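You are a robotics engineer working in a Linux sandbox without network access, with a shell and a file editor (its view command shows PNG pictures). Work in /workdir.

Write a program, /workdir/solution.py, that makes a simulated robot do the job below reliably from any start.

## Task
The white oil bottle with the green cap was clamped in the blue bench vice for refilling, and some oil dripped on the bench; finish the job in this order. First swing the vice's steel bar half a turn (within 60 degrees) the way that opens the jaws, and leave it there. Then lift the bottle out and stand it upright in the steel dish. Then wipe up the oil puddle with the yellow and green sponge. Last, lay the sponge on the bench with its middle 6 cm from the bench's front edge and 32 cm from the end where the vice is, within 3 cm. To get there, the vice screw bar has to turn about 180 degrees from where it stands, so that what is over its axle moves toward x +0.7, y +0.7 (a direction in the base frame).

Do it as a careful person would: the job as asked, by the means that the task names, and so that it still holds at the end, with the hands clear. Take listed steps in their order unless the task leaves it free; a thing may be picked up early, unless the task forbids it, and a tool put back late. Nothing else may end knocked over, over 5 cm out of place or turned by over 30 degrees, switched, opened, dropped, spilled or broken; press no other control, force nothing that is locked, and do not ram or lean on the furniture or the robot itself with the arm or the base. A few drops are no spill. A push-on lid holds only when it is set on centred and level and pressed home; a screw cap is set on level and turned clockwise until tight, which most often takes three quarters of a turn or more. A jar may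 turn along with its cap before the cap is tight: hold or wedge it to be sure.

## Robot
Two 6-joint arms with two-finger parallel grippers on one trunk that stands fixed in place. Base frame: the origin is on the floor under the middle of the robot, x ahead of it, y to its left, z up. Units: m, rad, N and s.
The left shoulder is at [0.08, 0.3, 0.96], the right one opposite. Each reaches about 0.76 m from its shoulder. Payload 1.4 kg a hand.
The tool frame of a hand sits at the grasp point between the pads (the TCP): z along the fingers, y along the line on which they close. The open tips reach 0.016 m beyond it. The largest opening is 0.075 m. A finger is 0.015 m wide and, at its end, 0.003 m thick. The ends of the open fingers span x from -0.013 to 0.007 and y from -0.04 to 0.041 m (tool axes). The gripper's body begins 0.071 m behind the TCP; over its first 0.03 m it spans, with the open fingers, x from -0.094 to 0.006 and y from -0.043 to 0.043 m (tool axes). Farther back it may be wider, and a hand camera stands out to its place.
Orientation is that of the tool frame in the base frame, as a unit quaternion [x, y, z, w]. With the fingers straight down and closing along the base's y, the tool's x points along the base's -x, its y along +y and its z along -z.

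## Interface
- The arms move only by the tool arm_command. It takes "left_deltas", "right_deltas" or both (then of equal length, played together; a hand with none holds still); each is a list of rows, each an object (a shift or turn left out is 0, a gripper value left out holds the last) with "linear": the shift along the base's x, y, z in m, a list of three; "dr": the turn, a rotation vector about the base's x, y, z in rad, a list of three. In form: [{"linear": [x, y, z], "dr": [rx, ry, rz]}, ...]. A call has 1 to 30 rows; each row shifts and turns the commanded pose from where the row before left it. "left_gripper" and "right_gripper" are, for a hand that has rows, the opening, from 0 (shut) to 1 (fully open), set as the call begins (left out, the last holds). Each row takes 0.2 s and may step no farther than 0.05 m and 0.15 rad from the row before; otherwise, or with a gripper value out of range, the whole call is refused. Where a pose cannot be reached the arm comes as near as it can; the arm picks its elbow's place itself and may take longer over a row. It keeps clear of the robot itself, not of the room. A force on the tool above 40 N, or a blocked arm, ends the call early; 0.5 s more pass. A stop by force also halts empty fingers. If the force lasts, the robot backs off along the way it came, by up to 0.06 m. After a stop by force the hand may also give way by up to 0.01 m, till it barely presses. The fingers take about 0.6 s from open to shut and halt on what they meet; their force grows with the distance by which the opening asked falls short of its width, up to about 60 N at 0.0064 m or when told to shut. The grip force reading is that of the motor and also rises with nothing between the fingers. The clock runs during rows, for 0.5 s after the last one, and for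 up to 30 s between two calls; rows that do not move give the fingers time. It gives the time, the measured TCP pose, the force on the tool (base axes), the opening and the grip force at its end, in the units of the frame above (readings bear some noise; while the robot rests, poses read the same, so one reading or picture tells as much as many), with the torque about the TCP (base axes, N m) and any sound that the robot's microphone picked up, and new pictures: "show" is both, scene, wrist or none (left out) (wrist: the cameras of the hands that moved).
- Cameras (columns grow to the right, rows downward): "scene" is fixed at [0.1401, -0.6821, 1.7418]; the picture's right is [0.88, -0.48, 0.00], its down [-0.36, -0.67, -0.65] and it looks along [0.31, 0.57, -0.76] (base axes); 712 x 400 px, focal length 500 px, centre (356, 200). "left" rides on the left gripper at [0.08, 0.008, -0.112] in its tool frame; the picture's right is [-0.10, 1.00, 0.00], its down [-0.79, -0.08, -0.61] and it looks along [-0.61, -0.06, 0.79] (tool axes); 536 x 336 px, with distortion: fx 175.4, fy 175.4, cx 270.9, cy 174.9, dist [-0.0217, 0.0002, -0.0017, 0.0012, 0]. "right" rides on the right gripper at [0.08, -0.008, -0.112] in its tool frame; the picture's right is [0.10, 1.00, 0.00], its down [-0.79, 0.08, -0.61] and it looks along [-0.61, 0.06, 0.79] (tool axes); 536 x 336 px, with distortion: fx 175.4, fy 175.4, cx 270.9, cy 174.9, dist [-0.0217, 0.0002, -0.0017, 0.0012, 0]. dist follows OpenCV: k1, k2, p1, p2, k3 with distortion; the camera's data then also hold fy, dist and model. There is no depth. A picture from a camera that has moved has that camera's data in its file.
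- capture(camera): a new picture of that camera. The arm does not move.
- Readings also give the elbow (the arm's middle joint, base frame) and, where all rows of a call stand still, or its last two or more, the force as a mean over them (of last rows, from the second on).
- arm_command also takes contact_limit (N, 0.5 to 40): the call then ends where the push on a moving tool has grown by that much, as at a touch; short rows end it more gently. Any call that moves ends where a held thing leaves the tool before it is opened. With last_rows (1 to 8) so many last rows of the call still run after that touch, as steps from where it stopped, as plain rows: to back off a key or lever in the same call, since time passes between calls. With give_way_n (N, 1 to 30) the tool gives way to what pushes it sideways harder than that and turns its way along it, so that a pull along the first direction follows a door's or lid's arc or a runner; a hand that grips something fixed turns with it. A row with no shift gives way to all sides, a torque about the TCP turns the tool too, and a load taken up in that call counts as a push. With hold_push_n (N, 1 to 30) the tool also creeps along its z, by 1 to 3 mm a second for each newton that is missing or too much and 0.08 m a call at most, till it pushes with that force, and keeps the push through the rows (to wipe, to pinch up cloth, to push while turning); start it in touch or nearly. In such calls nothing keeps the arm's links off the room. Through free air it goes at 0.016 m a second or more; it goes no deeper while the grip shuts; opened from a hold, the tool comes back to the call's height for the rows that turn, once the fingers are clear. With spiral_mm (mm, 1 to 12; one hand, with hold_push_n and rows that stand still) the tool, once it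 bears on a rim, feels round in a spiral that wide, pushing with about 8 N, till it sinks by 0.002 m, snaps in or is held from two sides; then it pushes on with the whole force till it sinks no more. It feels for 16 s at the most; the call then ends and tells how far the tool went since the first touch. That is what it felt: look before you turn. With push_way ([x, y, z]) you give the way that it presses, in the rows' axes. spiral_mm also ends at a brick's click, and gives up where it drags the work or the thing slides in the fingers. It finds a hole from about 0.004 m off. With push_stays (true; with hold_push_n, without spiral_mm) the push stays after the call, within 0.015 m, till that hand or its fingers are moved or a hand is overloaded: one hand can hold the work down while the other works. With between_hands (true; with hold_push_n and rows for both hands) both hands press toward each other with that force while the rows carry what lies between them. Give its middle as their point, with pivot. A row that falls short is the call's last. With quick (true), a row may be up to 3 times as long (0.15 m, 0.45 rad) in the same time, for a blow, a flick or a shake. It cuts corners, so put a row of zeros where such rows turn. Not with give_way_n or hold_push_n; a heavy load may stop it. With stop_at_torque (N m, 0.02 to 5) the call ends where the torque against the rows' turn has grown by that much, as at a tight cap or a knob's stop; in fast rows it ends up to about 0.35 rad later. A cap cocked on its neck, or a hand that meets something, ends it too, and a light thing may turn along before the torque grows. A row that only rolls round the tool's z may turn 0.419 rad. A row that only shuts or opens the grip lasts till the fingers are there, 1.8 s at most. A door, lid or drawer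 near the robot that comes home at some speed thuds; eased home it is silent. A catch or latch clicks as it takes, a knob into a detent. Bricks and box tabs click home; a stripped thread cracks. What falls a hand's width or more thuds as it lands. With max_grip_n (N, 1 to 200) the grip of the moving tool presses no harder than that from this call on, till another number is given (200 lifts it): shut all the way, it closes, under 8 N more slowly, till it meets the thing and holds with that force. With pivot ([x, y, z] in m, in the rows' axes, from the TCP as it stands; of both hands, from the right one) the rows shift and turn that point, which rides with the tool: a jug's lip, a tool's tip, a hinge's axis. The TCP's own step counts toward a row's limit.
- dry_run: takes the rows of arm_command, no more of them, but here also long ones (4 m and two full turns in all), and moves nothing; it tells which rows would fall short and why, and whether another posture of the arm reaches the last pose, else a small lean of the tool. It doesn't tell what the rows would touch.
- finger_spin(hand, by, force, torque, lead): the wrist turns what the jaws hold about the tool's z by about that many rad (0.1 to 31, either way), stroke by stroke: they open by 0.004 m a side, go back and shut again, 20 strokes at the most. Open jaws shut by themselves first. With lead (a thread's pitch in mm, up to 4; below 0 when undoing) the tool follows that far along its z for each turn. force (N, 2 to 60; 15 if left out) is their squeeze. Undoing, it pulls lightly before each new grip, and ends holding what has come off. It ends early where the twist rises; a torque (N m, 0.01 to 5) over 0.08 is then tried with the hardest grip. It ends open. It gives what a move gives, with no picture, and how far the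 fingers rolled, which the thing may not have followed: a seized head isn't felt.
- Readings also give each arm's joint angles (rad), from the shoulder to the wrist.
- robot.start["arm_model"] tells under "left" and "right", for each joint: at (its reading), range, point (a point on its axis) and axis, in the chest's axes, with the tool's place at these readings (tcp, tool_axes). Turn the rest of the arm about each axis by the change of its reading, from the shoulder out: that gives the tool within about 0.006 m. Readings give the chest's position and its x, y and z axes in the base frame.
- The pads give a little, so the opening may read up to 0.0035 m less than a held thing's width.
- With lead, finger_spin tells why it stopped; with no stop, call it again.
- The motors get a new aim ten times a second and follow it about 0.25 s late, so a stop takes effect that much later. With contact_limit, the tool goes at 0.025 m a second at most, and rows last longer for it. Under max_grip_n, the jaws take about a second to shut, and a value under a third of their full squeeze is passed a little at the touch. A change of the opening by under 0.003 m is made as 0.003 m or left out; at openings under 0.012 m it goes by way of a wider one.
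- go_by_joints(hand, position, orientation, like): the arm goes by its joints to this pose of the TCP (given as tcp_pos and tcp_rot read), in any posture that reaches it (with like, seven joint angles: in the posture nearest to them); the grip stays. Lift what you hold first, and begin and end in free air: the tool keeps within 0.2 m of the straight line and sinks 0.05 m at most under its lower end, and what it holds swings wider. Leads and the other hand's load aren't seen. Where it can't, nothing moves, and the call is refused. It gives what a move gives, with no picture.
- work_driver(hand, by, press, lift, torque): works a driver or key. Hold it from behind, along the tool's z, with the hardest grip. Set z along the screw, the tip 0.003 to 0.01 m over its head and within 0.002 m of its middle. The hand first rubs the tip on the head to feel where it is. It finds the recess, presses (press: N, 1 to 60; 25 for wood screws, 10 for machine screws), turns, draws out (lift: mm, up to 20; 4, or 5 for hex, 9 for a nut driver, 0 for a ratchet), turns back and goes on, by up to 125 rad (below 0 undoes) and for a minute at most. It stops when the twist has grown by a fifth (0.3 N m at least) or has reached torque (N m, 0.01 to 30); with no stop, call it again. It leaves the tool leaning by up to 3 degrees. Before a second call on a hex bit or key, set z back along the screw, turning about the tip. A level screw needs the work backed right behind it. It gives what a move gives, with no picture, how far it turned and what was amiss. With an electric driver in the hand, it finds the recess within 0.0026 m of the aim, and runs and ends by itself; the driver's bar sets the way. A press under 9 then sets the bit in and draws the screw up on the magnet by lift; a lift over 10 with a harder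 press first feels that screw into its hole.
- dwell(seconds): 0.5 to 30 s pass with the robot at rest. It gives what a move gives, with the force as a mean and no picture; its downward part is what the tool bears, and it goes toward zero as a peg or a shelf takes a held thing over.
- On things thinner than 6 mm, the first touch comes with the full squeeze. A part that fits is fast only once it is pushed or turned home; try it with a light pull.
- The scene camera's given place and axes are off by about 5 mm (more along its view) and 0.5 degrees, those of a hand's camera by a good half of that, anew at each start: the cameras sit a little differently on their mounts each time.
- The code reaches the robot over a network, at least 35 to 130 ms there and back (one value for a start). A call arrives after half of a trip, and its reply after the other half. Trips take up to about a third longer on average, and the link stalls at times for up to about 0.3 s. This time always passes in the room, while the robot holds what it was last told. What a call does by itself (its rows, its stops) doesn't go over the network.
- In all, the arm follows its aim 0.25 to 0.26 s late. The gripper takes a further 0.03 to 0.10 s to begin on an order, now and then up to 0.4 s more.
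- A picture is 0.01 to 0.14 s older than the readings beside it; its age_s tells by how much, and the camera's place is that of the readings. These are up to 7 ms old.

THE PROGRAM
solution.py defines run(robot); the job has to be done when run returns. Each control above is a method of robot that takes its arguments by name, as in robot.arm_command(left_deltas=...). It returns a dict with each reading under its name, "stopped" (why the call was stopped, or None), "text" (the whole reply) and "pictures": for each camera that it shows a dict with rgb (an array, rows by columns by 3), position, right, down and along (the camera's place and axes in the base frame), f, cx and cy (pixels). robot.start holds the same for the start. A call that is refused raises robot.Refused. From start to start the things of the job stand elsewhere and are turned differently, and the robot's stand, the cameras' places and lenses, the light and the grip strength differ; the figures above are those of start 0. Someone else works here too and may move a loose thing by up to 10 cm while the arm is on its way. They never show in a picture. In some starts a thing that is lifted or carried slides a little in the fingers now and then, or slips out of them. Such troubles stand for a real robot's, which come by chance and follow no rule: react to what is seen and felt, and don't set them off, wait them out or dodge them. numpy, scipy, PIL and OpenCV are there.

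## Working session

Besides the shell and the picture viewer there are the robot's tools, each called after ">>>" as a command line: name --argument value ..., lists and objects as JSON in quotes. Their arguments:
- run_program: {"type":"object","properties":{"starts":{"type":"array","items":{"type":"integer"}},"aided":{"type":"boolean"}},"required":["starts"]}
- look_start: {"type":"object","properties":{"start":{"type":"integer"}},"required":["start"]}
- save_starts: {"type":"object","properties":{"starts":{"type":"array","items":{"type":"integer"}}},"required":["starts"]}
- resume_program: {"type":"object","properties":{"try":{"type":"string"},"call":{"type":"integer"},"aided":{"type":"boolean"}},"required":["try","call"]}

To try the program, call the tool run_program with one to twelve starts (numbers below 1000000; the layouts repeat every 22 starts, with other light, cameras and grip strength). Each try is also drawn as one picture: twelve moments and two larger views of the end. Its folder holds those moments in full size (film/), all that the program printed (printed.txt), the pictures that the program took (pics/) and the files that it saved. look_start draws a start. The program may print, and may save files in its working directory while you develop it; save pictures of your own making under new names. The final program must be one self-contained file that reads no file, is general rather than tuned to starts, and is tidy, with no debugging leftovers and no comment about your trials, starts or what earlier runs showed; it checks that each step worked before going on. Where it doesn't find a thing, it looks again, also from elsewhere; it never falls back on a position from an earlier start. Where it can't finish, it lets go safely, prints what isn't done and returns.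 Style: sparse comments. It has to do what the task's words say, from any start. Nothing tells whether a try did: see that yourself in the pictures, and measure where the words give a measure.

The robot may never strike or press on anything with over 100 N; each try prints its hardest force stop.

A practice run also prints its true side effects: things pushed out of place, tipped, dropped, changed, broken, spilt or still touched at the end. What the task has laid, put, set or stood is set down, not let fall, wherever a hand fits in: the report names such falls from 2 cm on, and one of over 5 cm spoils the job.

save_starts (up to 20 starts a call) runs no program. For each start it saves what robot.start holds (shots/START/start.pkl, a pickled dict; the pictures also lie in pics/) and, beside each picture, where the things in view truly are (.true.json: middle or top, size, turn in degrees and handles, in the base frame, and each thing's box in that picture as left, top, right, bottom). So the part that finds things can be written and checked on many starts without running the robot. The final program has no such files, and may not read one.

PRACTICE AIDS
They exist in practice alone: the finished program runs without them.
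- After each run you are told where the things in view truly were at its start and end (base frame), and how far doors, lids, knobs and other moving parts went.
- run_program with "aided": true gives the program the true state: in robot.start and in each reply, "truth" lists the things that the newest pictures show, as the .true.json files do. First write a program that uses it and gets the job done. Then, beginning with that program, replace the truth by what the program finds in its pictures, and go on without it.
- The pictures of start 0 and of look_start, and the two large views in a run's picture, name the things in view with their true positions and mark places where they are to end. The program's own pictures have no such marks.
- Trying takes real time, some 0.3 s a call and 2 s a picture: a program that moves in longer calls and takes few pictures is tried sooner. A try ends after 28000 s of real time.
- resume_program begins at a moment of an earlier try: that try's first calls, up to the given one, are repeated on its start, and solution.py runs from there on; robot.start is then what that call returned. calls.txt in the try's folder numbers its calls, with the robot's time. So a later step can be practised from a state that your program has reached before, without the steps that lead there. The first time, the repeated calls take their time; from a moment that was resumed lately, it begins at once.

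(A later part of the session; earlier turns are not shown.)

>>> run_program --starts '[71,72,73,76,1036]' --aided true

```text
start 71: the program ran to its end; ended at 208 s after 165 calls; force stops 0; side effects: none; picture: runs/035_start71/film.png
truly, at the start (base frame, m): vice screw bar middle [0.587, 0.078, 0.926], turned to 2880.0 degrees (shut 0.0, open 200.0); silicone oil bottle middle [0.658, 0.014, 1.004], turned -135.0 degrees; steel parts dish middle [0.587, -0.332, 0.901], turned -135.0 degrees; sponge middle [0.453, -0.279, 0.896]; side bench top top [0.366, -0.748, 0.88], turned -135.0 degrees; ink pad middle [0.265, -0.548, 0.888], turned -135.0 degrees; battery charger middle [0.509, -0.537, 0.904], turned -135.0 degrees; spare battery pack middle [0.523, -0.552, 0.927], turned -135.0 degrees; left side bench drawer middle [0.623, -0.379, 0.741], slid to 0.0 (shut 0.0, open 0.385); rubber stamp middle [0.156, -0.636, 0.919], turned -135.0 degrees; vice jaw middle [0.64, 0.025, 0.95], slid to 0.048 (shut 0.0, open 0.08); lid middle [0.658, 0.014, 1.061], turned -135.0 degrees; parts scale middle [0.389, -0.742, 0.889], turned -135.0 degrees
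truly, at the end (base frame, m): vice screw bar middle [0.585, 0.08, 0.926], turned to 3052.9 degrees (shut 0.0, open 200.0); silicone oil bottle middle [0.593, -0.345, 0.955], turned -138.0 degrees; steel parts dish middle [0.587, -0.332, 0.901], turned -135.0 degrees; sponge middle [0.573, -0.178, 0.896]; side bench top top [0.366, -0.748, 0.88], turned -135.0 degrees; ink pad middle [0.265, -0.548, 0.888], turned -135.0 degrees; lid middle [0.593, -0.345, 1.012], turned -138.0 degrees; spare battery pack middle [0.523, -0.552, 0.927], turned -135.0 degrees; battery charger middle [0.509, -0.537, 0.904], turned -135.0 degrees; rubber stamp middle [0.156, -0.636, 0.919], turned -135.0 degrees; parts scale middle [0.389, -0.742, 0.889], turned -135.0 degrees
truly, parts that move: vice screw bar turns from 0 (shut) to 200 (open) degrees: 2880 at the start, 2880 to 3052.9 on the way, 3052.9 at the end; left side bench drawer slides from 0 (shut) to 385 (open) mm: 0 at the start, 0 to 0 on the way, 0 at the end; vice jaw slides from 0 (shut) to 80 (open) mm: 48 at the start, 48 to 50.9 on the way, 50.9 at the end; second right small parts cabinet drawer slides from 0 (shut) to 125 (open) mm: 0 at the start, 0 to 0 on the way, 0 at the end; top right small parts cabinet drawer slides from 0 (shut) to 125 (open) mm: 0 at the start, 0 to 0 on the way, 0 at the end; third right small parts cabinet drawer slides from 0 (shut) to 125 (open) mm: 0 at the start, 0 to 0 on the way, 0 at the end; second third small parts cabinet drawer slides from 0 (shut) to 125 (open) mm: 0 at the start, 0 to 0 on the way, 0 at the end; bottom right small parts cabinet drawer slides from 0 (shut) to 125 (open) mm: 0 at the start, 0 to 0 on the way, 0 at the end

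start 72: the program ran to its end; ended at 203 s after 161 calls; force stops 0; side effects: none; picture: runs/035_start72/film.png
truly, at the start (base frame, m): vice screw bar middle [0.622, 0.043, 0.926], turned to 2880.0 degrees (shut 0.0, open 200.0); silicone oil bottle middle [0.693, -0.021, 1.004], turned -135.0 degrees; steel parts dish middle [0.631, -0.385, 0.901], turned -47.0 degrees; sponge middle [0.499, -0.298, 0.896]; ink pad middle [0.3, -0.583, 0.888], turned -135.0 degrees; battery charger middle [0.544, -0.573, 0.904], turned -135.0 degrees; spare battery pack middle [0.559, -0.587, 0.927], turned -135.0 degrees; left side bench drawer middle [0.658, -0.414, 0.741], slid to 0.0 (shut 0.0, open 0.385); vice jaw middle [0.675, -0.01, 0.95], slid to 0.048 (shut 0.0, open 0.08)
truly, at the end (base frame, m): vice screw bar middle [0.62, 0.045, 0.926], turned to 3050.0 degrees (shut 0.0, open 200.0); silicone oil bottle middle [0.633, -0.376, 0.955], turned -151.0 degrees; steel parts dish middle [0.631, -0.385, 0.901], turned -47.0 degrees; sponge middle [0.61, -0.217, 0.896]; lid middle [0.633, -0.376, 1.012], turned -151.0 degrees; ink pad middle [0.3, -0.583, 0.888], turned -135.0 degrees; battery charger middle [0.544, -0.573, 0.904], turned -135.0 degrees; spare battery pack middle [0.559, -0.587, 0.927], turned -135.0 degrees; vice jaw middle [0.673, -0.008, 0.95], slid to 0.0508 (shut 0.0, open 0.08)
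truly, parts that move: vice screw bar turns from 0 (shut) to 200 (open) degrees: 2880 at the start, 2880 to 3050 on the way, 3050 at the end; left side bench drawer slides from 0 (shut) to 385 (open) mm: 0 at the start, 0 to 0 on the way, 0 at the end; vice jaw slides from 0 (shut) to 80 (open) mm: 48 at the start, 48 to 50.8 on the way, 50.8 at the end; top right small parts cabinet drawer slides from 0 (shut) to 125 (open) mm: 0 at the start, 0 to 0 on the way, 0 at the end; second right small parts cabinet drawer slides from 0 (shut) to 125 (open) mm: 0 at the start, 0 to 0 on the way, 0 at the end; third right small parts cabinet drawer slides from 0 (shut) to 125 (open) mm: 0 at the start, 0 to 0 on the way, 0 at the end; top third small parts cabinet drawer slides from 0 (shut) to 125 (open) mm: 0 at the start, 0 to 0 on the way, 0 at the end; second third small parts cabinet drawer slides from 0 (shut) to 125 (open) mm: 0 at the start, 0 to 0 on the way, 0 at the end

start 73: the program ran to its end; ended at 211 s after 164 calls; force stops 0; side effects: none; picture: runs/035_start73/film.png
truly, at the start (base frame, m): vice screw bar middle [0.587, 0.078, 0.926], turned to 2880.0 degrees (shut 0.0, open 200.0); silicone oil bottle middle [0.658, 0.014, 1.004], turned -135.0 degrees; steel parts dish middle [0.587, -0.332, 0.901], turned -135.0 degrees; sponge middle [0.467, -0.27, 0.896]; side bench top top [0.366, -0.748, 0.88], turned -135.0 degrees; ink pad middle [0.265, -0.548, 0.888], turned -135.0 degrees; battery charger middle [0.509, -0.537, 0.904], turned -135.0 degrees; spare battery pack middle [0.523, -0.552, 0.927], turned -135.0 degrees; left side bench drawer middle [0.623, -0.379, 0.741], slid to 0.0 (shut 0.0, open 0.385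); rubber stamp middle [0.156, -0.636, 0.919], turned -135.0 degrees; vice jaw middle [0.64, 0.025, 0.95], slid to 0.048 (shut 0.0, open 0.08); lid middle [0.658, 0.014, 1.061], turned -135.0 degrees; parts scale middle [0.389, -0.742, 0.889], turned -135.0 degrees
truly, at the end (base frame, m): vice screw bar middle [0.585, 0.08, 0.926], turned to 3048.1 degrees (shut 0.0, open 200.0); silicone oil bottle middle [0.597, -0.328, 0.955], turned -153.0 degrees; steel parts dish middle [0.587, -0.332, 0.901], turned -135.0 degrees; sponge middle [0.57, -0.184, 0.896]; side bench top top [0.366, -0.748, 0.88], turned -135.0 degrees; ink pad middle [0.265, -0.548, 0.888], turned -135.0 degrees; lid middle [0.597, -0.328, 1.012], turned -153.0 degrees; spare battery pack middle [0.523, -0.552, 0.927], turned -135.0 degrees; battery charger middle [0.509, -0.537, 0.904], turned -135.0 degrees; rubber stamp middle [0.156, -0.636, 0.919], turned -135.0 degrees; parts scale tare button middle [0.289, -0.721, 0.899], slid to -0.0 (shut 0.0, open 0.002); parts scale middle [0.389, -0.742, 0.889], turned -135.0 degrees
truly, parts that move: vice screw bar turns from 0 (shut) to 200 (open) degrees: 2880 at the start, 2880 to 3048.1 on the way, 3048.1 at the end; left side bench drawer slides from 0 (shut) to 385 (open) mm: 0 at the start, 0 to 0 on the way, 0 at the end; vice jaw slides from 0 (shut) to 80 (open) mm: 48 at the start, 48 to 50.8 on the way, 50.8 at the end; second right small parts cabinet drawer slides from 0 (shut) to 125 (open) mm: 0 at the start, 0 to 0 on the way, 0 at the end; top right small parts cabinet drawer slides from 0 (shut) to 125 (open) mm: 0 at the start, 0 to 0 on the way, 0 at the end; third right small parts cabinet drawer slides from 0 (shut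) to 125 (open) mm: 0 at the start, 0 to 0 on the way, 0 at the end; second third small parts cabinet drawer slides from 0 (shut) to 125 (open) mm: 0 at the start, 0 to 0 on the way, 0 at the end; top third small parts cabinet drawer slides from 0 (shut) to 125 (open) mm: 0 at the start, 0 to 0 on the way, 0 at the end

start 76: the program ran to its end; ended at 234 s after 176 calls; force stops 0; side effects: none; picture: runs/035_start76/film.png
truly, at the start (base frame, m): vice screw bar middle [0.587, 0.078, 0.926], turned to 2880.0 degrees (shut 0.0, open 200.0); silicone oil bottle middle [0.658, 0.014, 1.004], turned -135.0 degrees; steel parts dish middle [0.593, -0.346, 0.901], turned -150.0 degrees; sponge middle [0.481, -0.269, 0.896]; side bench top top [0.366, -0.748, 0.88], turned -135.0 degrees; ink pad middle [0.265, -0.548, 0.888], turned -135.0 degrees; battery charger middle [0.509, -0.537, 0.904], turned -135.0 degrees; spare battery pack middle [0.523, -0.552, 0.927], turned -135.0 degrees; left side bench drawer middle [0.623, -0.379, 0.741], slid to 0.0 (shut 0.0, open 0.385); rubber stamp middle [0.156, -0.636, 0.919], turned -135.0 degrees; vice jaw middle [0.64, 0.025, 0.95], slid to 0.048 (shut 0.0, open 0.08); lid middle [0.658, 0.014, 1.061], turned -135.0 degrees
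truly, at the end (base frame, m): vice screw bar middle [0.585, 0.08, 0.926], turned to 3058.2 degrees (shut 0.0, open 200.0); silicone oil bottle middle [0.595, -0.345, 0.955], turned -154.0 degrees; steel parts dish middle [0.593, -0.346, 0.901], turned -150.0 degrees; sponge middle [0.577, -0.182, 0.896]; side bench top top [0.366, -0.748, 0.88], turned -135.0 degrees; ink pad middle [0.265, -0.548, 0.888], turned -135.0 degrees; lid middle [0.595, -0.345, 1.012], turned -154.0 degrees; spare battery pack middle [0.523, -0.552, 0.927], turned -135.0 degrees; battery charger middle [0.509, -0.537, 0.904], turned -135.0 degrees; rubber stamp middle [0.156, -0.636, 0.919], turned -135.0 degrees; parts scale tare button middle [0.289, -0.721, 0.899], slid to -0.0 (shut 0.0, open 0.002); parts scale middle [0.389, -0.742, 0.889], turned -135.0 degrees
truly, parts that move: vice screw bar turns from 0 (shut) to 200 (open) degrees: 2880 at the start, 2880 to 3058.2 on the way, 3058.2 at the end; left side bench drawer slides from 0 (shut) to 385 (open) mm: 0 at the start, 0 to 0 on the way, 0 at the end; vice jaw slides from 0 (shut) to 80 (open) mm: 48 at the start, 48 to 51 on the way, 51 at the end; second right small parts cabinet drawer slides from 0 (shut) to 125 (open) mm: 0 at the start, 0 to 0 on the way, 0 at the end; top right small parts cabinet drawer slides from 0 (shut) to 125 (open) mm: 0 at the start, 0 to 0 on the way, 0 at the end; third right small parts cabinet drawer slides from 0 (shut) to 125 (open) mm: 0 at the start, 0 to 0 on the way, 0 at the end; second third small parts cabinet drawer slides from 0 (shut) to 125 (open) mm: 0 at the start, 0 to 0 on the way, 0 at the end; bottom right small parts cabinet drawer slides from 0 (shut) to 125 (open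) mm: 0 at the start, 0 to 0 on the way, 0 at the end

start 1036: the program ran to its end; ended at 207 s after 168 calls; force stops 0; side effects: none; picture: runs/035_start1036/film.png
truly, at the start (base frame, m): vice screw bar middle [0.36, 0.17, 0.926], turned to 2880.0 degrees (shut 0.0, open 200.0); silicone oil bottle middle [0.455, 0.175, 1.004], turned -90.0 degrees; steel parts dish middle [0.67, -0.122, 0.901], turned -177.0 degrees; sponge middle [0.546, -0.263, 0.896]; vice jaw middle [0.435, 0.17, 0.95], slid to 0.048 (shut 0.0, open 0.08); lid middle [0.455, 0.175, 1.061], turned -90.0 degrees; ink pad middle [0.575, -0.5, 0.888], turned -90.0 degrees; battery charger middle [0.74, -0.32, 0.904], turned -90.0 degrees; spare battery pack middle [0.76, -0.32, 0.927], turned -90.0 degrees; rubber stamp middle [0.56, -0.64, 0.919], turned -90.0 degrees; left side bench drawer middle [0.708, -0.127, 0.741], slid to 0.0 (shut 0.0, open 0.385); parts scale tare button middle [0.714, -0.605, 0.899], slid to -0.0 (shut 0.0, open 0.002); route card middle [0.8, 0.1, 0.881], turned -90.0 degrees
truly, at the end (base frame, m): vice screw bar middle [0.357, 0.17, 0.926], turned to 3054.2 degrees (shut 0.0, open 200.0); silicone oil bottle middle [0.674, -0.122, 0.955], turned -144.0 degrees; steel parts dish middle [0.67, -0.122, 0.901], turned -177.0 degrees; sponge middle [0.537, -0.017, 0.896]; side bench top top [0.788, -0.57, 0.88], turned -90.0 degrees; vice jaw middle [0.432, 0.17, 0.95], slid to 0.0509 (shut 0.0, open 0.08); ink pad middle [0.575, -0.5, 0.888], turned -90.0 degrees; rubber stamp middle [0.56, -0.64, 0.919], turned -90.0 degrees; lid middle [0.674, -0.122, 1.012], turned -144.0 degrees
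truly, parts that move: vice screw bar turns from 0 (shut) to 200 (open) degrees: 2880 at the start, 2880 to 3054.2 on the way, 3054.2 at the end; vice jaw slides from 0 (shut) to 80 (open) mm: 48 at the start, 48 to 50.9 on the way, 50.9 at the end; left side bench drawer slides from 0 (shut) to 385 (open) mm: 0 at the start, 0 to 0 on the way, 0 at the end; parts scale tare button slides from 0 (shut) to 2 (open) mm: -0 at the start, -0 to -0 on the way, -0 at the end; top right small parts cabinet drawer slides from 0 (shut) to 125 (open) mm: 0 at the start, 0 to 0 on the way, 0 at the end; second right small parts cabinet drawer slides from 0 (shut) to 125 (open) mm: 0 at the start, 0 to 0 on the way, 0 at the end; third right small parts cabinet drawer slides from 0 (shut) to 125 (open) mm: 0 at the start, 0 to 0 on the way, 0 at the end; top third small parts cabinet drawer slides from 0 (shut) to 125 (open) mm: 0 at the start, 0 to 0 on the way, 0 at the end
```

```bash
cd /workdir && cat > tmp/ev.sh <<'EOF'
for d in /workdir/runs/$1*; do echo "== $(basename $d)"; grep -v '      \.' $d/log.txt | grep -E "${2:-slide|gripped|SLIP|SOUND|FAILED|CRASH|hover|at sponge|sponge fit|laid|tip }" | grep -v NEWKEYS | sed 's/  */ /g; s/\[ /[/g; s/true \[.*//; s/err \[.*//; s/mount.*//' | cut -c1-110 | awk '{ if ($3=="slide") printf "%s ", $4; else print }'; done
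EOF
sh tmp/ev.sh 035
```

```text
== 035_start1036
[70 80] gripped 0.022 52.800 [-0.8 0.4 -7.1]
-4.068 -3.799 -4.065 -3.943 -3.631 [111 127] sponge fit [-6.5 3.8 2.5] [-2.9 1.2 0.9] 0.913 1.000 
[118 132] sponge fit [-1.27 -1.019 -0.373] [-1.847 0.695 0.549] 0.911 1.000 
[118 132] hover miss [1.934 1.403 0.396]
[124 137] at sponge [0.634 0.022 1.278] [0.546 -0.263 0.896]
[125 137] sponge fit [1.4 2.8 -1.7] [0.333 0.835 1.643] 0.886 0.927 
[126 142] gripped 0.036 8.700
[168 207] laid [-1.1 4.8 0. ]
== 035_start71
[65 81] gripped 0.022 51.200 [0.4 0.4 -6.5]
-4.921 -5.276 -4.999 -4.931 -5.331 [103 124] sponge fit [-7.2 10.6 1.1] [-5.6 3.1 4.5] 0.897 1.000 
[110 129] sponge fit [-3.6 -0.6 0.6] [-4.1 2.4 4.1] 0.909 1.000 
[113 130] sponge fit [-0.793 -0.988 0.457] [-3.7 2.4 4.2] 0.906 1.000 
[113 130] hover miss [1.065 -0.202 -0.768]
[119 135] at sponge [0.013 0.018 -1.165] [0.453 -0.279 0.896]
[120 135] sponge fit [1.1 3.9 -2. ] [-3.8 2.5 3.4] 0.902 0.946 
[121 141] gripped 0.033 9.300
[165 208] laid [-2.8 6.3 0. ]
== 035_start72
[65 83] gripped 0.022 53.900 [1. 1.2 -5.7]
-2.908 0.181 0.032 -0.176 -2.430 [105 128] sponge fit [-0.2 -6.7 -9.9] [-0.7 -2.5 -3.5] 0.931 1.000 
[113 135] sponge fit [0.3 2.3 -0.6] [-0.8 -2.8 -4.2] 0.921 1.000 
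[113 135] hover miss [-3.4 -0.2 0.2]
[119 140] at sponge [0.142 0.544 -0.829] [0.499 -0.298 0.896]
[120 140] sponge fit [0.3 3.2 -2. ] [-2.7 -2.3 -5.1] 0.894 0.938 
[121 145] gripped 0.035 8.200
[159 201] laid [-1.5 2.6 0. ]
== 035_start73
[67 86] gripped 0.022 52.300 [-0.4 0. -7. ]
-5.155 -3.150 -4.065 -3.627 -3.344 -2.719 [108 133] sponge fit [-7.4 2.3 -2.2] [-4.9 0.6 -0.2] 0.898 1.000 
[114 137] sponge fit [-3.3 0.8 0.4] [-1.716 0.21 -0.293] 0.909 1.000 
[117 139] sponge fit [0.157 -0.126 -0.013] [-2.1 0.1 -0.5] 0.907 1.000 
[117 139] hover miss [-1.115 0.598 -0.535]
[123 144] at sponge [-1.917 -0.36 -0.352] [0.467 -0.27 0.896]
[124 144] sponge fit [0.3 2.2 -1.1] [-2.1 -0.1 -0.8] 0.893 0.953 
[125 150] gripped 0.033 9.300
[164 211] laid [-4. 2.2 0. ]
== 035_start76
[66 87] gripped 0.022 57.400 [1.3 -0.6 -5.7]
-8.179 -4.453 -3.661 -4.473 -4.519 [106 136] sponge fit [-9. 1.9 5.2] [-5.6 1.8 -2.7] 0.919 1.000 
[108 137] sponge fit [-2.1 1. -0.1] [-4.2 1.3 -3. ] 0.915 1.000 
[115 142] sponge fit [-0.3 -2.2 0.5] [-3.4 1.5 -2.9] 0.925 1.000 
[115 142] hover miss [1. -1.1 -2.1]
[121 148] at sponge [0.038 -0.651 0.475] [0.481 -0.269 0.896]
[122 148] sponge fit [0.1 3.9 -1.5] [-3.6 1.5 -3. ] 0.906 0.940 
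[123 153] gripped 0.037 9.200
[176 234] laid [1.7 2.8 0. ]
```

```bash
cd /workdir; ls; ls dev; wc -l dev/*.py; cat dev/build.sh
```

```text
dev
dev_bak_022
dev_bak_030
pics
runs
shots
solution.py
start0
tmp
base0.py
build.sh
e1.py
e2.py
e3.py
e4.py
e5.py
p1_head.py
p2_vision.py
p3_arm.py
p4_job.py
p9_dev.py
v_core.py
x_drop.py
x_slide.py
x_stale.py
   50 dev/base0.py
   21 dev/e1.py
   36 dev/e2.py
   29 dev/e3.py
   10 dev/e4.py
   10 dev/e5.py
   84 dev/p1_head.py
  494 dev/p2_vision.py
  262 dev/p3_arm.py
  674 dev/p4_job.py
   56 dev/p9_dev.py
   40 dev/v_core.py
   25 dev/x_drop.py
   12 dev/x_slide.py
   19 dev/x_stale.py
 1822 total
cd /workdir
if [ "$1" = final ]; then cat dev/p1_head.py dev/p2_vision.py dev/p3_arm.py dev/p4_job.py | grep -v '#DEV' > solution.py
else cat dev/p1_head.py dev/p2_vision.py dev/p3_arm.py dev/p4_job.py dev/p9_dev.py > solution.py; fi
python3 -c "import ast;ast.parse(open('solution.py').read())"
```

```bash
cd /workdir; cat dev/p4_job.py
```

```text
# ---------------------------------------------------------------- the job

OIL_CELL = 0.003
LOOK_SPOTS = (0.2, 0.1), (0.4, 0.15), (0.05, 0.05), (0.55, 0.15)


class Job:
    """Places are kept as the scene camera sees them; `offset` takes them to where a hand finds them."""

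    def __init__(self, robot):
        self.robot = robot
        self.arms = [Arm(robot, name) for name in ("left", "right")]
        self.first_view = View(robot.start["pictures"]["scene"])
        self.bench = self.front = self.end = self.dish = self.cap = self.sponge = None
        self.offset = np.zeros(3)
        self.holder = self.hold_pitch = None

    # ------------------------------------------------------------ getting about

    def hand_bench(self):
        return self.bench.shifted(self.offset)

    def room(self, skip=None):
        things = {}
        if self.dish is not None:
            things["dish"] = self.dish + self.offset, DISH_RADIUS, DISH_RIM
        if self.cap is not None:
            things["bottle"] = self.cap + self.offset, BOTTLE_RADIUS, self.cap[2] - BENCH_Z + 0.01
        if self.sponge is not None:
            things["sponge"] = self.sponge.origin + self.offset, 0.045, self.sponge.height
        things.pop(skip, None)
        return Room(self.hand_bench(), things.values())

    def travel(self, arm, position, axes):
        for _ in range(3):
            arm.follow(self.room().route(arm, position, axes), pace=0.025 if arm.load else 0.04)
            if np.linalg.norm(arm.position - position) < 0.045:
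                return
        raise Failed("the %s arm was stopped on its way" % arm.name)

    def rest_poses(self, arm):
        pitch = self.hold_pitch if arm.load else np.radians(50)
        headings = np.sign(arm.base[1]) * np.radians([15, 40, -10, 65, 90, -35, 115])
        return [(arm.base + (0.15 + 0.19 * np.cos(pitch)) * level(h) + 0.14 * UP, attitude(h, pitch))
                for h in headings]

    def rest(self, arm, sights=None):
        """Draw the arm back to where it hides the least of these points from the scene camera."""
        if sights is None:
            sights = bench_grid(self.bench, 0.03, 0.04, x=(-0.08, 0.5), y=(-0.06, 0.27)).reshape(-1, 3)

        def hidden(pose):
            view = self.first_view.without(arm.outline(pose), margin=8)
            return 1 - view.sample(view.clear, sights).mean()

        poses = self.rest_poses(arm)
        best = int(np.argmin([hidden(pose) + 0.004 * i for i, pose in enumerate(poses)]))
        if np.linalg.norm(poses[best][0] - arm.position) > 0.03:
            self.travel(arm, *poses[best])

    # ------------------------------------------------------------ looking

    def unmask(self, view):
        return view.without([body for arm in self.arms for body in arm.outline()])

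    def scene(self):
        return self.unmask(View(self.robot.capture(camera="scene")["pictures"]["scene"]))

    def lookout(self, spot):
        """An arm and a pose from which its camera looks down on this spot."""
        spot, room = spot + self.offset, self.room()
        arms = sorted(self.arms, key=lambda arm: (bool(arm.load), np.linalg.norm(arm.base - spot)))
        for arm in arms:
            if arm.load and self.cap is None:
                continue
            for distance, pitch in itertools.product((0.26, 0.32), np.radians([75, 65, 55, 48])):
                heading = arm.heading_to(spot)
                ray = attitude(heading, pitch - np.radians(2 if arm.load else 16))[:, 2]
                axes = attitude(heading, pitch)
                position = spot - distance * ray - axes @ CAMERA
                if arm.reaches([position], axes) and room.clearance(arm, [(position, axes)])[0] > 0.03:
                    return arm, position, axes
        return None

    def views(self, near=None):
        """Views of the work, each from somewhere else: the scene camera's first, then the hands'."""
        yield self.scene()
        places = [arm.position for arm in self.arms]
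        for arm in self.arms:
            self.rest(arm)
        if any(np.linalg.norm(arm.position - place) > 0.02 for arm, place in zip(self.arms, places)):
            yield self.scene()
        spots = [self.bench.world((x, y, 0.06)) for x, y in LOOK_SPOTS]
        for spot in spots if near is None else [near] + spots:
            plan = self.lookout(spot)
            if plan is not None:
                arm = plan[0]
                self.travel(*plan)
                view = arm.look().shifted(-self.offset)
                self.rest(arm)
                yield view

    def find(self, what, finder, near=None):
        for view in self.views(near):
            found = finder(view)
            if found is not None:
                return found
        raise Failed("%s was not found" % what)

    def locate_dish(self):
        bottle = [] if self.cap is None else [points + self.cap for points, _ in BOTTLE]
        self.dish = self.find(
            "the dish", lambda view: find_dish(view.without(bottle), self.bench), self.dish)
        note('dish', self.dish, 'err', 1000 * (self.dish + self.offset - truth('steel parts dish', 'centre') + 0.021 * UP))  #DEV

    def locate_bottle(self, near):
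        self.cap = self.find(
            "the standing bottle", lambda view: find_bottle(view, self.bench, self.dish), near)
        note('bottle', self.cap, 'err', 1000 * (self.cap + self.offset - truth('silicone oil bottle', 'centre') - 0.057 * UP), truth('silicone oil bottle', 'tilt'))  #DEV

    def locate_sponge(self, near):
        self.sponge = self.find("the sponge", lambda view: find_sponge(view, self.bench), near)
        note('sponge', self.sponge.origin, 'err', 1000 * (self.sponge.origin + self.offset - truth('sponge', 'centre') + 0.016 * UP))  #DEV

    # ------------------------------------------------------------ finding the work

    def survey(self):
        self.bench = find_vice(self.unmask(self.first_view))
        for arm in self.arms:
            arm.grip(0)
        if self.bench is None:
            self.search_vice()
        self.cap = self.bench.world(CLAMPED_CAP)
        for arm in self.arms:
            self.rest(arm)
        view = self.scene()
        self.bench, self.front = find_bench(view) or self.find("the bench's front edge", find_bench)
        self.cap = self.bench.world(CLAMPED_CAP)
        self.dish, self.sponge = find_dish(view, self.bench), find_sponge(view, self.bench)
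        note('survey', self.bench.origin, np.degrees(self.bench.yaw), 'front', self.front, 'dish', self.dish, 'sponge', self.sponge and self.sponge.origin)  #DEV

    def search_vice(self):
        for arm in self.arms:
            inward = -0.04 * level(arm.heading_to(arm.position))
            arm.follow([(arm.position + inward + UP * h, arm.axes) for h in (0, 0.12)])
        for poses in zip(*map(self.rest_poses, self.arms)):
            for arm, pose in zip(self.arms, poses):
                arm.follow([pose])
            for look in [self.scene] + [arm.look for arm in self.arms]:
                self.bench = find_vice(look())
                if self.bench is not None:
                    return
        raise Failed("the vice was not found")

    # ------------------------------------------------------------ the vice's bar

    def peg_point(self, angle, back):
        """Where the shut fingers stand to push the bar, `back` in front of its plane."""
        return self.hand_bench().world(HUB + (0.062 * np.cos(angle), -back, 0.005 + 0.062 * np.sin(angle)))

    def plan_bar(self):
        inward = self.bench.yaw + np.pi / 2
        points = [self.peg_point(a, back) for a in np.radians(np.arange(10, 261, 25))
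                  for back in (-0.012, 0.05)]
        leans = sorted(itertools.product(range(-40, 41, 10), range(15, 56, 5)),
                       key=lambda lean: abs(lean[0]) + abs(lean[1] - 28))
        for swing, pitch in leans:
            axes = attitude(inward + np.radians(swing), np.radians(pitch))
            for arm in self.arms:
                if arm.reaches(points, axes):
                    note('bar plan', arm.name, swing, pitch)  #DEV
                    return arm, axes
        raise Failed("the vice's bar is out of reach")

    def bar_lookouts(self, arm):
        hub, inward = self.hand_bench().world(HUB), self.bench.yaw + np.pi / 2
        for swing in (0, -15, 15, -30, 30):
            heading = inward + np.radians(swing)
            for back, pitch in itertools.product((0.075, 0.05), (35, 45, 25)):
                axes = attitude(heading, np.radians(pitch))
                position = hub - back * level(heading) + (0.12 - 0.001 * pitch) * UP
                if arm.reaches([position], axes):
                    yield position, axes
                    break

    def see_bar(self, arm):
        """Place the vice from the hand's camera and give the bar's angle."""
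        def fit_vice(angle=None):
            parts = vice_parts(bench, view.position, angle)
            return Fit(view, parts, arm.position, [0.02] * 3, [0.05] * 3, capture=0.035)

        for pose in self.bar_lookouts(arm):
            self.travel(arm, *pose)
            view, bench = arm.look(), self.hand_bench()
            angle = find_bar(view, bench, fit_vice())
            fit = fit_vice(angle)
            note('vice fit', fit.shift * 1000, np.degrees(arm.axes.T @ fit.turn), fit.overlap, fit.seen, 'score', find_bar.score.max())  #DEV
            if angle is None or fit.overlap < 0.65 or np.linalg.norm(fit.shift) > 0.06:
                continue
            self.offset = self.offset + fit.shift
            if self.end is None:
                self.end = find_bench_end(view, bench, fit)
            note('bar angle', np.degrees(angle), 'end', self.end, 'hub err', 1000 * (self.hand_bench().world(HUB) - truth('vice screw bar', 'centre')), 'TRUE', truth('vice screw bar', 'now') - 2880)  #DEV
            if self.end is not None:
                return angle
        raise Failed("the vice's bar and the bench's end were not found")

    def push_bar(self, arm, axes, start, stop, back):
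        """Push the bar's end from angle `start` round to `stop`; gives how far it seemed to get."""
        ahead = stride = np.radians(13)
        angle, last = start - np.radians(38), stop - ahead + np.radians(5)
        self.travel(arm, self.peg_point(angle, 0.05), axes)
        if not arm.settle(self.peg_point(angle, back), axes, 0.004):
            arm.move(self.peg_point(angle, 0.05), axes)
            return start
        for _ in range(30):
            if angle > last - np.radians(6) or np.linalg.norm(arm.lead()) > 0.08:
                break
            target = self.peg_point(min(angle + stride, last), back)
            if not arm.nudge(target - arm.position, axes, pace=0.007):
                break
            x, _, z = self.hand_bench().local(arm.position) - HUB
            gain = wrap(np.arctan2(z - 0.005, x) - angle)
            angle += gain
            if gain < np.radians(3) and np.linalg.norm(arm.lead()) > 0.035:
                back += 0.004  # the tips rub on the jaw behind the bar
            note('      . peg', round(np.degrees(angle)), round(1000 * np.hypot(x, z)), round(1000 * _), 'back', back, 'lead', (1000 * arm.lead()).round(), truth('vice screw bar', 'now') - 2880)  #DEV
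        note('pushed', np.degrees(start), np.degrees(stop), np.degrees(angle + ahead), 'back', back, 'lead', 1000 * arm.lead())  #DEV
        arm.follow([(arm.position, arm.axes), (self.peg_point(angle - ahead, back), axes),
                    (self.peg_point(angle - ahead, 0.05), axes)], pace=0.012)
        return max(angle + ahead, start)

    def open_vice(self):
        """Anticlockwise as seen from the front, with pushes over the top and down the far side."""
        arm, axes = self.plan_bar()
        lowest, highest = np.radians([50, 252])
        angle, turned, back = self.see_bar(arm), 0.0, -0.001
        for _ in range(6):
            if turned > np.radians(160):
                break
            start = (angle - lowest) % np.pi + lowest
            stop = min(start + np.pi - turned, start + np.radians(140), highest)
            felt = self.push_bar(arm, axes, start, stop, back)
            angle = self.see_bar(arm)
            gain = (angle - start + np.radians(15)) % np.pi - np.radians(15)
            turned += gain
            if start + gain < felt - np.radians(30):
                back -= 0.004  # the tips passed in front of the bar
            note('turned', np.degrees(turned))  #DEV
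        self.rest(arm)
        if not np.radians(130) < turned < np.radians(230):
            raise Failed("the bar has turned by %.0f degrees" % np.degrees(turned))

    # ------------------------------------------------------------ the bottle

    def plan_bottle(self, grasp, arms, headings=None):
        """The arm and its tool's axes for a grasp from the side."""
        dish = self.dish + self.offset + (DISH_FLOOR + BOTTLE_GRASP) * UP
        room, plans = self.room(skip="bottle"), []
        for arm, pitch in itertools.product(arms, np.radians(range(20, -7, -2))):
            if not arm.reaches([dish, dish + 0.06 * UP], attitude(arm.heading_to(dish), pitch)):
                continue
            for heading in headings or arm.heading_to(grasp) + np.radians([0, -20, 20]):
                axes = attitude(heading, pitch)
                way_in = [(grasp - back * axes[:, 2], axes) for back in (0, 0.04, 0.08)]
                cost = (70 * arm.strain(grasp + 0.015 * UP, axes) + 20 * arm.strain(grasp + 0.1 * UP, axes)
                        + 2000 * max(0.015 - room.clearance(arm, way_in).min(), 0)
                        + 12 * abs(heading - arm.heading_to(grasp))
                        + 80 * max(0.09 - pitch, 0) - 17 * pitch)
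                if arm.reaches([grasp - 0.006 * axes[:, 2]], axes):
                    plans.append((cost, arm, axes))
        if not plans:
            raise Failed("no arm reaches both the bottle and the dish")
        return min(plans, key=lambda plan: plan[0])[1:]

    def see_cap(self, arm, cap, doubt, lean=np.eye(3)):
        """Where the hand's camera shows the cap, which should be within `doubt` of there."""
        view, best, best_overlap = arm.look(at_load=True), None, 0.6
        for guess in cap + np.outer((0, -0.6 * doubt, 0.6 * doubt), UP):
            parts = [(guess + (points - guess) @ lean.T, colour)
                     for points, colour in bottle_parts(guess, view.position)]
            fit = Fit(view, parts, arm.position, [0.015] * 3, (0.03, 0.03, 0.005), 0.7 * doubt)
            if fit.overlap > best_overlap and np.linalg.norm(guess + fit.shift - cap) < 1.4 * doubt:
                best, best_overlap = guess + fit.shift, fit.overlap + 0.03
                note('cap fit', 1000 * (best - cap), np.degrees(arm.axes.T @ fit.turn), fit.overlap, fit.seen, 'err', 1000 * (best - truth('lid', 'centre')))  #DEV
        return best

    def slide(self):
        """How far the held bottle has slid down in the fingers."""
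< truncated lines 292-373 >
...axes = self.roomiest_attitude(arm, place)
            self.travel(arm, place + 0.06 * UP, axes)
            self.locate_dish()
            note('over dish', arm.gap, arm.reply[arm.name + '_grip_force'], self.dish, truth('steel parts dish', 'centre'), truth('silicone oil bottle', 'centre'), truth('silicone oil bottle', 'tilt'))  #DEV
            if flat_distance(self.dish, dish) > 0.015:
                continue
            if flat_distance(arm.position, place) > 0.05:
                self.travel(arm, place + 0.06 * UP, axes)
            excess = arm.touch_down(place + self.slide() * UP, axes)
            note('touch', excess, arm.lead())  #DEV
            if excess < 0.018:
                self.cap = dish + (DISH_FLOOR + CAP_HEIGHT) * UP
                arm.release()
                return
            arm.move(arm.position + 0.05 * UP, axes)
            self.rest(arm, [dish])
            self.locate_dish()
        raise Failed("the bottle could not be set down in the dish")

    def move_bottle(self):
        self.locate_dish()
        self.locate_bottle(self.cap)
        for _ in range(6):
            try:
                if self.pick_bottle():
                    self.stand_bottle()
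                else:
                    self.holder.release()
            except Slipped:
                self.cap = self.holder.position - self.offset
                self.holder.release()
            self.rest(self.holder)
            self.locate_bottle(self.cap)
            self.locate_dish()
            if flat_distance(self.cap, self.dish) < DISH_RADIUS - BOTTLE_RADIUS - 0.012:
                return
        raise Failed("the bottle does not stand in the dish")

    # ------------------------------------------------------------ the sponge

    def plan_sponge(self, sponge, far_places):
        """The arm, tool axes and way in of a grasp with which these places can be reached too."""
        grasp, room, plans = sponge.origin + SPONGE_GRASP * UP, self.room(skip="sponge"), []
        for arm, pitch in itertools.product(self.arms, range(76, 35, -2)):
            poses = [(place + 0.07 * UP, attitude(arm.heading_to(place), np.radians(pitch)))
                     for place in far_places]
            if not all(arm.reaches([position], axes) for position, axes in poses):
                continue
            strain = max(arm.strain(*pose) for pose in poses)
            for flip, skew, steep in itertools.product((0, 180), (0, -10, 10, -20, 20), (False, True)):
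                heading = sponge.yaw + np.radians(flip + skew)
                axes = attitude(heading, np.radians(pitch))
                way = 0.065 * UP - (0 if steep else 0.04) * level(heading)
                way_in = [grasp + share * way for share in (0, 0.6, 1)]
                if arm.reaches(way_in + [grasp + 0.04 * UP], axes):
                    clearance = room.clearance(arm, [(point, axes) for point in way_in]).min()
                    cost = (abs(pitch - 56) + 3000 * max(0.01 - clearance, 0) + 3 * abs(skew) + 10 * steep
                            + 8 * abs(wrap(heading - arm.heading_to(grasp))) + 50 * strain)
                    plans.append((cost, arm, axes, way))
        if not plans:
            raise Failed("no arm reaches both the sponge and where it is needed")
        return min(plans, key=lambda plan: plan[0])[1:]

    def see_sponge(self, arm, sponge):
        view, tips = arm.look(), arm.position + FINGERTIP * arm.axes[:, 2]
        fit = Fit(view, sponge.parts(view.position), tips, (0.02, 0.02, 0.015), (0.05, 0.05, 0.1), 0.025)
        note('sponge fit', fit.shift * 1000, np.degrees(arm.axes.T @ fit.turn), fit.overlap, fit.seen, 'mount', 1000 * MOUNT_SHIFTS[arm.mount_scores.argmax()], 'err', 1000 * (sponge.origin + fit.shift - truth('sponge', 'centre') + 0.016 * UP))  #DEV
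        if fit.overlap > 0.7 and np.linalg.norm(fit.shift) < 0.04 and abs(fit.turn[2]) < 0.2:
            return sponge.shifted(fit.shift)
        return None

    def grasp_sponge(self, far_places):
        sponge = self.sponge.shifted(self.offset)
        arm, axes, way = self.plan_sponge(sponge, far_places)
        self.holder, self.hold_pitch = arm, -np.arcsin(axes[2, 2])
        note('sponge plan', arm.name, np.degrees(self.hold_pitch), np.degrees(wrap(heading_of(axes[:, 2]) - arm.heading_to(sponge.origin))))  #DEV
        self.travel(arm, sponge.origin + SPONGE_GRASP * UP + way, axes)
        arm.grip(1)
        for _ in range(5):
            sponge = self.see_sponge(arm, sponge)
            if sponge is None:
                return False
            grasp = sponge.origin + SPONGE_GRASP * UP
            hover = grasp + way * 0.036 / way[2]
            miss = axes.T @ (hover - arm.position)
            if abs(miss[1]) < 0.002 and np.linalg.norm(miss) < 0.008:
                break
            if not arm.settle(hover, axes, 0.0015):
                return False
        note('hover miss', 1000 * miss)  #DEV
        if not arm.glide(hover, grasp, axes):
            return False
        note('at sponge', 1000 * axes.T @ (arm.position - grasp), truth('sponge', 'centre'))  #DEV
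        self.see_sponge(arm, sponge)  #DEV
        if flat_distance(sponge.origin - self.sponge.origin, self.offset) < 0.025:
            self.offset = sponge.origin - self.sponge.origin
        arm.grip(0, force=15)
        note('gripped', arm.gap, arm.reply[arm.name + '_grip_force'])  #DEV
        if arm.gap < 0.015:
            return False
        along = level(heading_of(axes[:, 2]))
        arm.load = [(arm.axes.T @ (along * x - 0.003 * UP), 0.027) for x in (-0.025, 0.025)]
        self.sponge = None
        arm.move(arm.position + 0.04 * UP, axes)
        return True

    def tip_sponge(self):
        """Push the sponge over from its edge, to a side where there is room."""
        sponge = self.sponge

        def crowding(side):
            place = sponge.origin + (SPONGE[1] + SPONGE[2]) / 2 * side
            return flat_distance(self.clear_of_things(place, sponge.yaw), place)

        side = min(sponge.axes[:, 1], -sponge.axes[:, 1], key=crowding)
        top = sponge.origin + self.offset + sponge.height * UP
        path = [top + across * side + height * UP
                for across, height in ((-0.04, 0.05), (-0.04, 0), (0.03, 0), (0.03, 0.05))]
        for pitch, arm in itertools.product(np.radians([56, 45, 70, 35]), self.arms):
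            axes = attitude(arm.heading_to(top), pitch)
            if arm.reaches(path, axes):
                note('tip', arm.name, np.degrees(pitch), side @ sponge.axes[:, 1])  #DEV
                arm.grip(0)
                self.travel(arm, path[0], axes)
                for point in path[1:]:
                    arm.settle(point, axes, 0.005, pace=0.008)
                self.rest(arm)
                return
        raise Failed("the sponge is out of reach")

    def pick_sponge(self, far_places):
        for _ in range(5):
            if self.holder.load:
                return
            self.locate_sponge(self.sponge and self.sponge.origin)
            if self.sponge.on_edge:
                self.tip_sponge()
            elif not self.grasp_sponge([place + self.offset for place in far_places]):
                self.holder.release()
                self.rest(self.holder)
        if not self.holder.load:
            raise Failed("the sponge could not be taken")

    def recover_sponge(self):
        arm = self.holder
        self.sponge = Sponge(np.r_[(arm.position - self.offset)[:2], BENCH_Z])
        arm.release()
        self.rest(arm)

    def clear_of_things(self, place, heading):
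        """The nearest place at which the sponge stays on the bench and off the dish and the vice."""
        rim = Frame((0, 0, 0), heading).world(
            [(x, y, 0) for x in np.linspace(-0.046, 0.046, 7) for y in (-0.031, 0, 0.031)])
        steps = np.arange(-0.1, 0.101, 0.002)
        shifts = np.array([(x, y, 0) for x in steps for y in steps])
        options = place + shifts[np.linalg.norm(shifts, axis=1).argsort()]
        points = options[:, None] + rim
        local = self.bench.local(points)
        free = ((flat_distance(points, self.dish).min(axis=1) > DISH_RADIUS + 0.008)
                & ((np.abs(local[..., 0]) > 0.09) | (local[..., 1] > 0.126)).all(axis=1)
                & (self.bench.local(options)[:, 1] > self.front + 0.025))
        return options[free.argmax()]

    # ------------------------------------------------------------ the oil

    def locate_oil(self, known=None):
        """The bench's points with oil on them: the puddle, or what lies round the known points.

        Glare can hide oil, so the second kind of search looks from two places at least."""
        grid = bench_grid(self.bench, 0, OIL_CELL, x=(-0.1, 0.6), y=(self.front + 0.006, 0.36))
        bare = ((flat_distance(grid, self.dish) > DISH_RADIUS + 0.015)
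                & (np.abs(self.bench.local(grid)[..., 0]) > 0.1))
        bodies = ([points for points, _ in placed(VICE, self.bench)] + [DISH + self.dish]
                  + [points + self.cap for points, _ in BOTTLE])
        oil, seen, eyes = False, False, set()
        if known is not None:
            distance = flat_distance(grid[:, :, None], known[::4]).min(axis=2)
        for view in self.views(None if known is None else known.mean(axis=0)):
            found, in_sight = find_oil(view.without(bodies), grid, OIL_CELL)
            oil, seen = oil | found, seen | in_sight
            eyes.add(tuple(view.position))
            note('oil view', found.sum(), known is not None and (found & (distance < 0.04)).sum(), known is not None and seen[(distance < 0.018) & bare].mean())  #DEV
            if known is None and largest_patch(oil).sum() * OIL_CELL ** 2 > 0.001:
                break
            if known is not None and len(eyes) > 1 and seen[(distance < 0.018) & bare].mean() > 0.95:
                break
        return grid[largest_patch(oil) if known is None else oil & (distance < 0.04)]

    def strokes(self, oil, heading):
        """Places for the sponge's middle that sweep it sideways, to and fro, over the oil."""
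        frame = Frame(oil.mean(axis=0), heading)
        (x0, y0, _), (x1, y1, _) = frame.local(oil).min(axis=0), frame.local(oil).max(axis=0)
        first, last = min(x0 + 0.028, (x0 + x1) / 2), max(x1 - 0.028, (x0 + x1) / 2)
        lanes = np.linspace(last, first, max(2, int((last - first) / 0.035) + 2))
        ends = [y1 + 0.01, y0 - 0.01]
        places = []
        for x in lanes:
            places += [self.clear_of_things(frame.world((x, y, 0)), heading) for y in ends]
            ends.reverse()
        return places

    def sweep(self, oil):
        arm = self.holder
        heading = arm.heading_to(oil.mean(axis=0))
        axes = attitude(heading, self.hold_pitch)
        places = [place + self.offset + SPONGE_GRASP * UP for place in self.strokes(oil, heading)]
        self.travel(arm, places[0] + 0.04 * UP, axes)
        arm.settle(places[0] + 0.008 * UP, axes, 0.005)
        for place in places:
            for _ in range(3):
                arm.nudge(np.r_[(place - arm.position)[:2], -0.026 - arm.lead()[2]], axes, pace=0.008)
                note('   wipe', (1000 * (arm.position - place)).round(), arm.gap, truth('sponge', 'centre'))  #DEV
                if flat_distance(place, arm.position) < 0.006:
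                    break
        arm.follow([(arm.position, arm.axes), (arm.position + 0.05 * UP, axes)], pace=0.015)

    def wipe(self):
        puddle = self.locate_oil()
        if not len(puddle):
            raise Failed("the oil was not found")
        puddle = oil = np.vstack([puddle, self.locate_oil(puddle)])
        note('oil', len(oil), self.bench.local(oil).min(axis=0), self.bench.local(oil).max(axis=0))  #DEV
        far_places = self.strokes(puddle, self.holder.heading_to(puddle.mean(axis=0))) + [self.goal()]
        for _ in range(6):
            try:
                self.pick_sponge(far_places)
                self.sweep(oil)
                self.rest(self.holder, puddle)
                oil = self.locate_oil(puddle)
                note('oil left', len(oil))  #DEV
            except Slipped:
                self.recover_sponge()
            if not len(oil):
                return
        raise Failed("some oil is left")

    # ------------------------------------------------------------ laying down

    def goal(self):
        return self.bench.world((self.end + GOAL_FROM_END, self.front + GOAL_FROM_FRONT, 0))

    def set_down(self, place, height):
        """Set the load down on the bench with the TCP that high over it."""
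        arm = self.holder
        position = place + self.offset + height * UP
        axes = attitude(arm.heading_to(position), self.hold_pitch)
        self.travel(arm, position + 0.04 * UP, axes)
        arm.settle(position + 0.02 * UP, axes, 0.004)
        arm.touch_down(position, axes, depth=0.012)
        note('touch', 1000 * (arm.position - position), arm.lead())  #DEV
        arm.release()

    def lay_sponge(self):
        aim = self.goal()
        for _ in range(5):
            try:
                self.pick_sponge([aim])
                self.set_down(aim, SPONGE_GRASP)
            except Slipped:
                self.recover_sponge()
                continue
            self.sponge = Sponge(aim)
            self.rest(self.holder, [aim + SPONGE[2] * UP])
            self.locate_sponge(aim)
            miss = self.sponge.origin - self.goal()
            note('laid', 1000 * miss)  #DEV
            if np.linalg.norm(miss) < 0.016 and not self.sponge.on_edge:
                return
            if np.linalg.norm(miss) < 0.04:
                aim = aim - 0.7 * miss
        raise Failed("the sponge is not at its place")

    def let_go(self):
        """Set down on the bench whatever is held, and draw the hands back."""
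        if self.holder is not None and self.holder.load:
            if self.cap is None:
                self.set_down(self.clear_of_things(self.bench.world((0.15, 0.16, 0)), 0), BOTTLE_GRASP)
            else:
                self.set_down(self.clear_of_things(self.goal(), 0), SPONGE_GRASP)
        if self.bench is not None:
            for arm in self.arms:
                self.rest(arm)


def run(robot):
    robot = spy(robot)  #DEV
    job = Job(robot)
    steps = [("finding the work", job.survey), ("opening the vice", job.open_vice),
             ("standing the bottle in the dish", job.move_bottle),
             ("wiping up the oil", job.wipe), ("laying the sponge down", job.lay_sponge)]
    for index, (_, step) in enumerate(steps):
        try:
            step()
        except (Failed, robot.Refused) as failure:
            print("Stopped: %s. Not done: %s." % (failure, ", ".join(name for name, _ in steps[index:])))
            note('FAILED', failure)  #DEV
            break
    try:
        job.let_go()
    except (Failed, Slipped, robot.Refused):
        print("The hands could not be drawn back.")
    finish()  #DEV
```

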